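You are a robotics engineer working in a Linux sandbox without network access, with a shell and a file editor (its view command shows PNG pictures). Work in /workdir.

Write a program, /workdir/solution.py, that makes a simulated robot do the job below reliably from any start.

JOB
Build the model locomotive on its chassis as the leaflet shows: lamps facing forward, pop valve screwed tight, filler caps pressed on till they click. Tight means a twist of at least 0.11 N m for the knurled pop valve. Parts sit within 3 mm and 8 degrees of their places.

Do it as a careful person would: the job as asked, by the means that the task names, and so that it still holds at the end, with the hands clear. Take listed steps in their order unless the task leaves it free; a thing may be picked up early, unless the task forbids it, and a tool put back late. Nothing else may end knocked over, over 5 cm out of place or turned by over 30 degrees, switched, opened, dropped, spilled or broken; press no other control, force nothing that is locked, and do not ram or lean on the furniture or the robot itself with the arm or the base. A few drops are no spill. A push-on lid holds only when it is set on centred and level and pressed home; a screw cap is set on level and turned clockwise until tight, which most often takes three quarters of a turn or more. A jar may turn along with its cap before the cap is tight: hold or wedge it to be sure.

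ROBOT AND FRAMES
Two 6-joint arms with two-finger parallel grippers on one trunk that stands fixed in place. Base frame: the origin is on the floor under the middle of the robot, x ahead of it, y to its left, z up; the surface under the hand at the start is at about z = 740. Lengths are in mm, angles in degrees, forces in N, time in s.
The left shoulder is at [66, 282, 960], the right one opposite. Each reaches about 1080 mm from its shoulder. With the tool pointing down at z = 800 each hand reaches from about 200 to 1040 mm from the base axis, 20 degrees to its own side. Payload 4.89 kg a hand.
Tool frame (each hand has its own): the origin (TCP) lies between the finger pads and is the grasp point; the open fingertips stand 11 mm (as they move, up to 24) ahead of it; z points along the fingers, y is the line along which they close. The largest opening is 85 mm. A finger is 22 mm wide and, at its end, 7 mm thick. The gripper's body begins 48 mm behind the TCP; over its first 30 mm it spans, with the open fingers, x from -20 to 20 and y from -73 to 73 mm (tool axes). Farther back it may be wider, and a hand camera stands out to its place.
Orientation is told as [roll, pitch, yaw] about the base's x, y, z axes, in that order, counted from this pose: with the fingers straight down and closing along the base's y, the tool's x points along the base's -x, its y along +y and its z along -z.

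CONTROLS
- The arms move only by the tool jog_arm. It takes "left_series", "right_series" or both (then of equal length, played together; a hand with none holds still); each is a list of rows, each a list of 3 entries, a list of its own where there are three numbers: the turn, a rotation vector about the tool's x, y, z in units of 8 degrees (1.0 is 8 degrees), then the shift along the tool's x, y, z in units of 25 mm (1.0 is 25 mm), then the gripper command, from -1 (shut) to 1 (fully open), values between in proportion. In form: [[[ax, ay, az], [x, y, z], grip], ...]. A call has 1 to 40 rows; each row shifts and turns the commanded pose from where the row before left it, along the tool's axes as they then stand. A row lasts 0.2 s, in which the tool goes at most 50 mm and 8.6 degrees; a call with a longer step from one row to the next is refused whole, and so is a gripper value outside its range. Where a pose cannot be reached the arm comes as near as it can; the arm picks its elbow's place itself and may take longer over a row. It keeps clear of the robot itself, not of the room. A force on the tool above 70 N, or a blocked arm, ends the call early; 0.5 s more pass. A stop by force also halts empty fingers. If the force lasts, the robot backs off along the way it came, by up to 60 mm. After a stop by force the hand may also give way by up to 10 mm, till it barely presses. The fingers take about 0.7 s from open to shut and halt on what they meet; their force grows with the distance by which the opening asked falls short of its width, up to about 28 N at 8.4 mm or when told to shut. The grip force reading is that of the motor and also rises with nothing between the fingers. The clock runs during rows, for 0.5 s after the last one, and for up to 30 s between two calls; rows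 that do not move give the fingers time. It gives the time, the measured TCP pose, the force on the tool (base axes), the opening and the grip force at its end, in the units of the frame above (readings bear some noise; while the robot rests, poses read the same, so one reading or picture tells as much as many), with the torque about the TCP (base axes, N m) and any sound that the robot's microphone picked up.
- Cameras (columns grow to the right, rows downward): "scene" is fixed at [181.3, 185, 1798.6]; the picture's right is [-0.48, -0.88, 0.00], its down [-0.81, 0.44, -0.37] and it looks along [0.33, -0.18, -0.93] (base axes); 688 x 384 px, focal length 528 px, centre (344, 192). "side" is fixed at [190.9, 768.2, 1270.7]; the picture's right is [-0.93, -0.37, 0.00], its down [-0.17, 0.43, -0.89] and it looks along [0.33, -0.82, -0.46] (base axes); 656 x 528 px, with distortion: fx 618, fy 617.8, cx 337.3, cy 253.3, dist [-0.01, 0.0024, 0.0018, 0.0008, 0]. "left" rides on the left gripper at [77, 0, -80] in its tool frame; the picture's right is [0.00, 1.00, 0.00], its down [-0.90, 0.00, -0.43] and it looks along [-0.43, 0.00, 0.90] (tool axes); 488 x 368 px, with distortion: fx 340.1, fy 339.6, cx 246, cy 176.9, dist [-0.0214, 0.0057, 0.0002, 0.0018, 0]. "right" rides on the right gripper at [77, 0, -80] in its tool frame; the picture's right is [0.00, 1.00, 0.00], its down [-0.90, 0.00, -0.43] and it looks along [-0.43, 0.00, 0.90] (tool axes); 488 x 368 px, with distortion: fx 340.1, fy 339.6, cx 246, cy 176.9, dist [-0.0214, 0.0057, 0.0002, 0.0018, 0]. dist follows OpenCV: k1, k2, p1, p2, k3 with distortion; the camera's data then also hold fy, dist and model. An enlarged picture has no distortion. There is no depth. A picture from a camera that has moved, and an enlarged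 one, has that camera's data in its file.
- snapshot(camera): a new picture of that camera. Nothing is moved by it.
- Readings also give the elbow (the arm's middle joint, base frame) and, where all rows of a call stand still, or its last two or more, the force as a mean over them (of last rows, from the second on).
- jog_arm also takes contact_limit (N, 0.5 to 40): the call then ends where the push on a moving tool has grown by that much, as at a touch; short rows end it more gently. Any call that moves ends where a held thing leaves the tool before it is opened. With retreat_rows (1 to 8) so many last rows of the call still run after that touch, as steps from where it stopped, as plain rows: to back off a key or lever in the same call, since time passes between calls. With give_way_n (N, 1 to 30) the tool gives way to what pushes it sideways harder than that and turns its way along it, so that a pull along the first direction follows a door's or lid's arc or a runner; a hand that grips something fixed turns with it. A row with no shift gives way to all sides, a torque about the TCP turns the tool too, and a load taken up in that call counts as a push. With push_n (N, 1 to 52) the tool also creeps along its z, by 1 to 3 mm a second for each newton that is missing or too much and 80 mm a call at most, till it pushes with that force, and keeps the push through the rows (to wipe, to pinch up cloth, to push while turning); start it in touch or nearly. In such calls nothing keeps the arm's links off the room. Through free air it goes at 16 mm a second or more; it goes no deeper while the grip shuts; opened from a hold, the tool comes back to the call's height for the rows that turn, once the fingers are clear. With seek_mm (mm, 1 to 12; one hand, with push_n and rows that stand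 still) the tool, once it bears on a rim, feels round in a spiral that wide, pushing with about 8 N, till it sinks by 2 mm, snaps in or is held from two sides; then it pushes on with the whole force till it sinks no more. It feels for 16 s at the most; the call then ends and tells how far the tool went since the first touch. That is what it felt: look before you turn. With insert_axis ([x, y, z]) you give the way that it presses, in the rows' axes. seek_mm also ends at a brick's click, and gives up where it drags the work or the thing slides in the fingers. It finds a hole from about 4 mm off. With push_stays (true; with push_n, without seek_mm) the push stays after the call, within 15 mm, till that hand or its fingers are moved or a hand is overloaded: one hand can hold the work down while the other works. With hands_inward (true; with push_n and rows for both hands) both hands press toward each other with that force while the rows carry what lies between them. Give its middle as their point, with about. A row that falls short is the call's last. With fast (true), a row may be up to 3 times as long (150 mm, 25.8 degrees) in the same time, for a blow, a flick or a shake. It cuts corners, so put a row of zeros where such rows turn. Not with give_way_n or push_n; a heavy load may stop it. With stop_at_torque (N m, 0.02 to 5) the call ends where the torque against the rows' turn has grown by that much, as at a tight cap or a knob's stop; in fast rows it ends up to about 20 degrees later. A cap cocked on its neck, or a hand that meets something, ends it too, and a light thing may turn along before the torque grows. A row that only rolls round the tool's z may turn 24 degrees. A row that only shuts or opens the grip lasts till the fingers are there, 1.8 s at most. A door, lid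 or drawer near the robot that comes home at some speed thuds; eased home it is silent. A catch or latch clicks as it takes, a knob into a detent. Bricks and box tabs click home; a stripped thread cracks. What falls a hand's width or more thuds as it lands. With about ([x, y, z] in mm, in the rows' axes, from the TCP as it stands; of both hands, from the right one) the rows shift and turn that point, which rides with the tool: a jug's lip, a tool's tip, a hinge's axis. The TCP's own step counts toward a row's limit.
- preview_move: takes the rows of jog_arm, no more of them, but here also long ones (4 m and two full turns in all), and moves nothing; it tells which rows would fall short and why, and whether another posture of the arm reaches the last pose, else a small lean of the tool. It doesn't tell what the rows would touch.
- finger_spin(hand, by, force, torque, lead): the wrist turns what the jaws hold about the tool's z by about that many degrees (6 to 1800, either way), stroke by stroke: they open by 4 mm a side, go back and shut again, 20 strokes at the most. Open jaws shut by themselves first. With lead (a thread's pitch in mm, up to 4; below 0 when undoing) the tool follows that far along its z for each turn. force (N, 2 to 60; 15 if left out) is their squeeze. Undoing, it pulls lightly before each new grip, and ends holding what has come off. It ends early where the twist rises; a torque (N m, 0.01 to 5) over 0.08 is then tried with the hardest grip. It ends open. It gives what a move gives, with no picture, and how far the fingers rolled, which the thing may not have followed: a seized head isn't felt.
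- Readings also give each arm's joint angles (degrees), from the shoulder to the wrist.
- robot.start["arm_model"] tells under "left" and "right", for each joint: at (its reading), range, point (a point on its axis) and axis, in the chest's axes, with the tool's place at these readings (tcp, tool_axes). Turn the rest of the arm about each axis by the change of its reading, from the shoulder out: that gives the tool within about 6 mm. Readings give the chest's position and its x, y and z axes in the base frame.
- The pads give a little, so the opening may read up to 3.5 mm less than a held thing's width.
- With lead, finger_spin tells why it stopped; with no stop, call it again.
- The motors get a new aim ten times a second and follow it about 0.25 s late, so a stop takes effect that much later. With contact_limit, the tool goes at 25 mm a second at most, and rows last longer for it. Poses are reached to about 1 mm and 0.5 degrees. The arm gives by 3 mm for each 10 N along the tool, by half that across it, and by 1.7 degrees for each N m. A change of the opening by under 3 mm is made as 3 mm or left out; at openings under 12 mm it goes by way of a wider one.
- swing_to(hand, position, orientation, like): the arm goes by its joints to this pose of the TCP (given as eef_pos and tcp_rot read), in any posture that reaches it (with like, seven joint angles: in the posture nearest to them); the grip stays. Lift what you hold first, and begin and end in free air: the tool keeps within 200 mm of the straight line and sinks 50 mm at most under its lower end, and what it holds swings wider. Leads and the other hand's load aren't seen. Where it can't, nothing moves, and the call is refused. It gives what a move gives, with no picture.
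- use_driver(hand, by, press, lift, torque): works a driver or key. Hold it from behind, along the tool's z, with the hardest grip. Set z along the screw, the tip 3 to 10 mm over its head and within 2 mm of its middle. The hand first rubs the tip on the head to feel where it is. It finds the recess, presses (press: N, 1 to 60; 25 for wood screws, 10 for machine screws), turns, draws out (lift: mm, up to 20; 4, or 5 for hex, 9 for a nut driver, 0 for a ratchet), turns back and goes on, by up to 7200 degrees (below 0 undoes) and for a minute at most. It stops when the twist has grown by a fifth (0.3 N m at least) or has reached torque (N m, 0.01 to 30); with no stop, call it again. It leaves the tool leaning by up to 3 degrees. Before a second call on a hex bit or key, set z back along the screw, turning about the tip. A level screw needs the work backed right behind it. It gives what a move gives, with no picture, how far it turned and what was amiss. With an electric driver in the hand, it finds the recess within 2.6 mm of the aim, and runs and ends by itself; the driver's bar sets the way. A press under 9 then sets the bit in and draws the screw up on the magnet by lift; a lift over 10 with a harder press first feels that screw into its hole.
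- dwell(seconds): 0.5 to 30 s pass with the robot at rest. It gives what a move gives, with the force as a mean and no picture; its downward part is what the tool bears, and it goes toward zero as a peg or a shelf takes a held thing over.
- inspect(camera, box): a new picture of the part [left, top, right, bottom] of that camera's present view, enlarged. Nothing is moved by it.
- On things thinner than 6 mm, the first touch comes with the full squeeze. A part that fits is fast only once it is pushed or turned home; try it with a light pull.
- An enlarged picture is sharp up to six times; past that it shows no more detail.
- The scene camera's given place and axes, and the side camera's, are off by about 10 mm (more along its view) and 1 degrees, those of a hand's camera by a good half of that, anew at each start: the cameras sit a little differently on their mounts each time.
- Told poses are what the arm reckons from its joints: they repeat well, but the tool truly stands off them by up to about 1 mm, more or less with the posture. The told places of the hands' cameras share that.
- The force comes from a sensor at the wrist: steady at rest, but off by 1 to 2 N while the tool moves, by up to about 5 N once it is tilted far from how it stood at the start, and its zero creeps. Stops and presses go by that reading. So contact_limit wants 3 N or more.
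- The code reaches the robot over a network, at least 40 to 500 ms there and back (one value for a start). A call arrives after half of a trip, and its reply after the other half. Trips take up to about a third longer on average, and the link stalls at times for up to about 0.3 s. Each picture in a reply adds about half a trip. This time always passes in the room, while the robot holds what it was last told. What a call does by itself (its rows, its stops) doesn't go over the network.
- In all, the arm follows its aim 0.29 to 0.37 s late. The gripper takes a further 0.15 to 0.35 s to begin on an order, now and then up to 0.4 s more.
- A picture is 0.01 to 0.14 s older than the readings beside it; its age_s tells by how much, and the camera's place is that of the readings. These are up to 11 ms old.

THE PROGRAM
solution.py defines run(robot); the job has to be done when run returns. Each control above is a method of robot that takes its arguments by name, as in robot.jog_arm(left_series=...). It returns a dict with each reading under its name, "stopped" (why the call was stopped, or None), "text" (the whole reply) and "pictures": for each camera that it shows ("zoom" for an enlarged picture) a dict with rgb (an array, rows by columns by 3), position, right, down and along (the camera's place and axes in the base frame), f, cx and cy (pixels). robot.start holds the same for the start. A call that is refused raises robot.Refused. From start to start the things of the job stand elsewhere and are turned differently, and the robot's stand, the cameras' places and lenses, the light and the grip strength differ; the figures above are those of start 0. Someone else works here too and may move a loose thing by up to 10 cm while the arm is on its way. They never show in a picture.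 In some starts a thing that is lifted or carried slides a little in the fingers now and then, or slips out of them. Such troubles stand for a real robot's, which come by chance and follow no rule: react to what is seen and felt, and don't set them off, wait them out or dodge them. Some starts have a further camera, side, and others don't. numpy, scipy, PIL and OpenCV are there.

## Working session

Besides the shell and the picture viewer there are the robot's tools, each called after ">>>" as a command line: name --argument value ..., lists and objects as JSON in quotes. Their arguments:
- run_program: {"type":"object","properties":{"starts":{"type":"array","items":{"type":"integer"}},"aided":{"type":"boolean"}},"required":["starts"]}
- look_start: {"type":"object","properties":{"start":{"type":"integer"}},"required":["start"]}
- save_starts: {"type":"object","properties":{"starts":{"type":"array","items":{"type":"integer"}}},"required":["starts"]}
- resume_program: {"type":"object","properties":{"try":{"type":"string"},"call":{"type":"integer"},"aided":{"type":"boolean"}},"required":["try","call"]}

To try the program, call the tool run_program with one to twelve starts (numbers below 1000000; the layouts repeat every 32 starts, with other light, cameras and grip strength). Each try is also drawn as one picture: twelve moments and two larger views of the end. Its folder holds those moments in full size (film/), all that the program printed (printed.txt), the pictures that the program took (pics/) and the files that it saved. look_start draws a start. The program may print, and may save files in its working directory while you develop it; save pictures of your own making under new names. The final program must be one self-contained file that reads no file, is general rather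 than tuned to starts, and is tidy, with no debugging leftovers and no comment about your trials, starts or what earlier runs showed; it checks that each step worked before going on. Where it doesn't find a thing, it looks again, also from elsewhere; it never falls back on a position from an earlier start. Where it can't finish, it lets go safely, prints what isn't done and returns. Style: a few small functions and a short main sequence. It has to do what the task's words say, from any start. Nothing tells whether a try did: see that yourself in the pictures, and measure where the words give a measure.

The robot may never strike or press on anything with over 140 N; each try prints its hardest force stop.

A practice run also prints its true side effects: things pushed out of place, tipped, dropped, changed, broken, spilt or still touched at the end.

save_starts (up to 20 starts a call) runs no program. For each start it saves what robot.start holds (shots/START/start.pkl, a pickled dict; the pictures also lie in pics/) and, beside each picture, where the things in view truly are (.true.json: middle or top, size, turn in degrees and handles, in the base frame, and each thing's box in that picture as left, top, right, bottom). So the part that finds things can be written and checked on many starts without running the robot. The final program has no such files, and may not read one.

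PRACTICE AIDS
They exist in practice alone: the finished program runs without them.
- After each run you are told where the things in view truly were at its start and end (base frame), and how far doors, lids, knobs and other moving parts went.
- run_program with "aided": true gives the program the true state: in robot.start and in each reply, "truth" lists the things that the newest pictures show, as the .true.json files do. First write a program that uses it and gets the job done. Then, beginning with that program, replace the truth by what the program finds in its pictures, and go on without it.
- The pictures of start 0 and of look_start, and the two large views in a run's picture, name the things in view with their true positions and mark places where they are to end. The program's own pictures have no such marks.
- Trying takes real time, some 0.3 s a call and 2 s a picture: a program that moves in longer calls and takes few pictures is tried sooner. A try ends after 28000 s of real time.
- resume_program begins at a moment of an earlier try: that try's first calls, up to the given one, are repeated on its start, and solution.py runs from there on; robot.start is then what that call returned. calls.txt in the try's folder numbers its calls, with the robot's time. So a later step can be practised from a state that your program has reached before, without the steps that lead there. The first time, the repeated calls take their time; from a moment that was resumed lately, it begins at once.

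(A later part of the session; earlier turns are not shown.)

View /workdir/v/end12b.png

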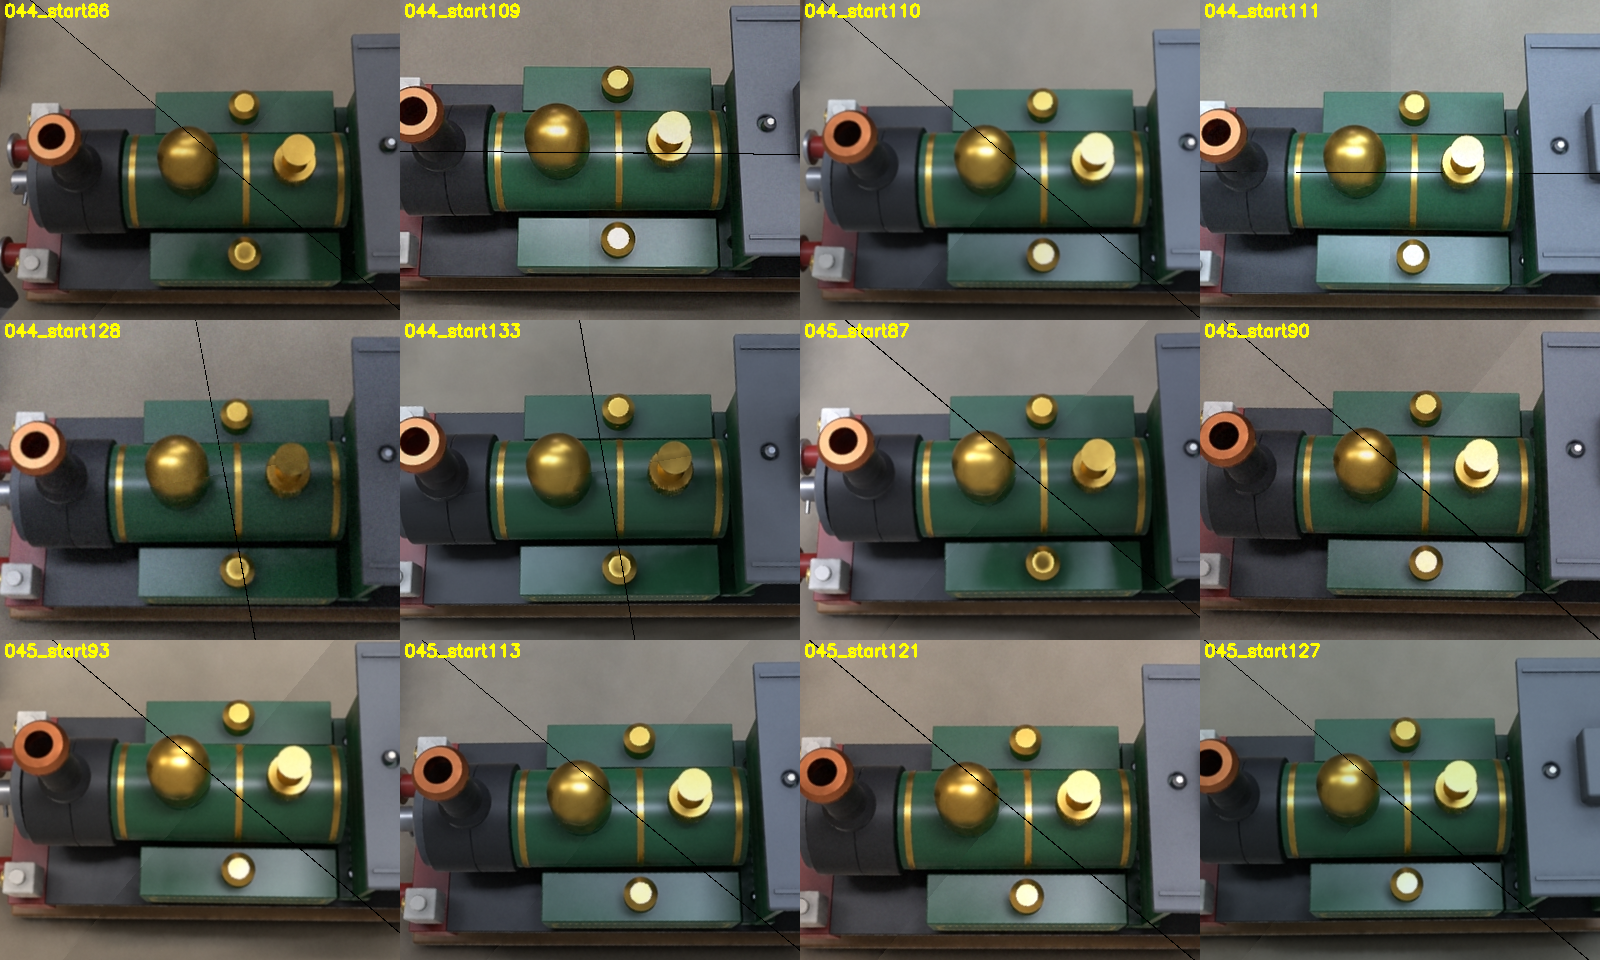

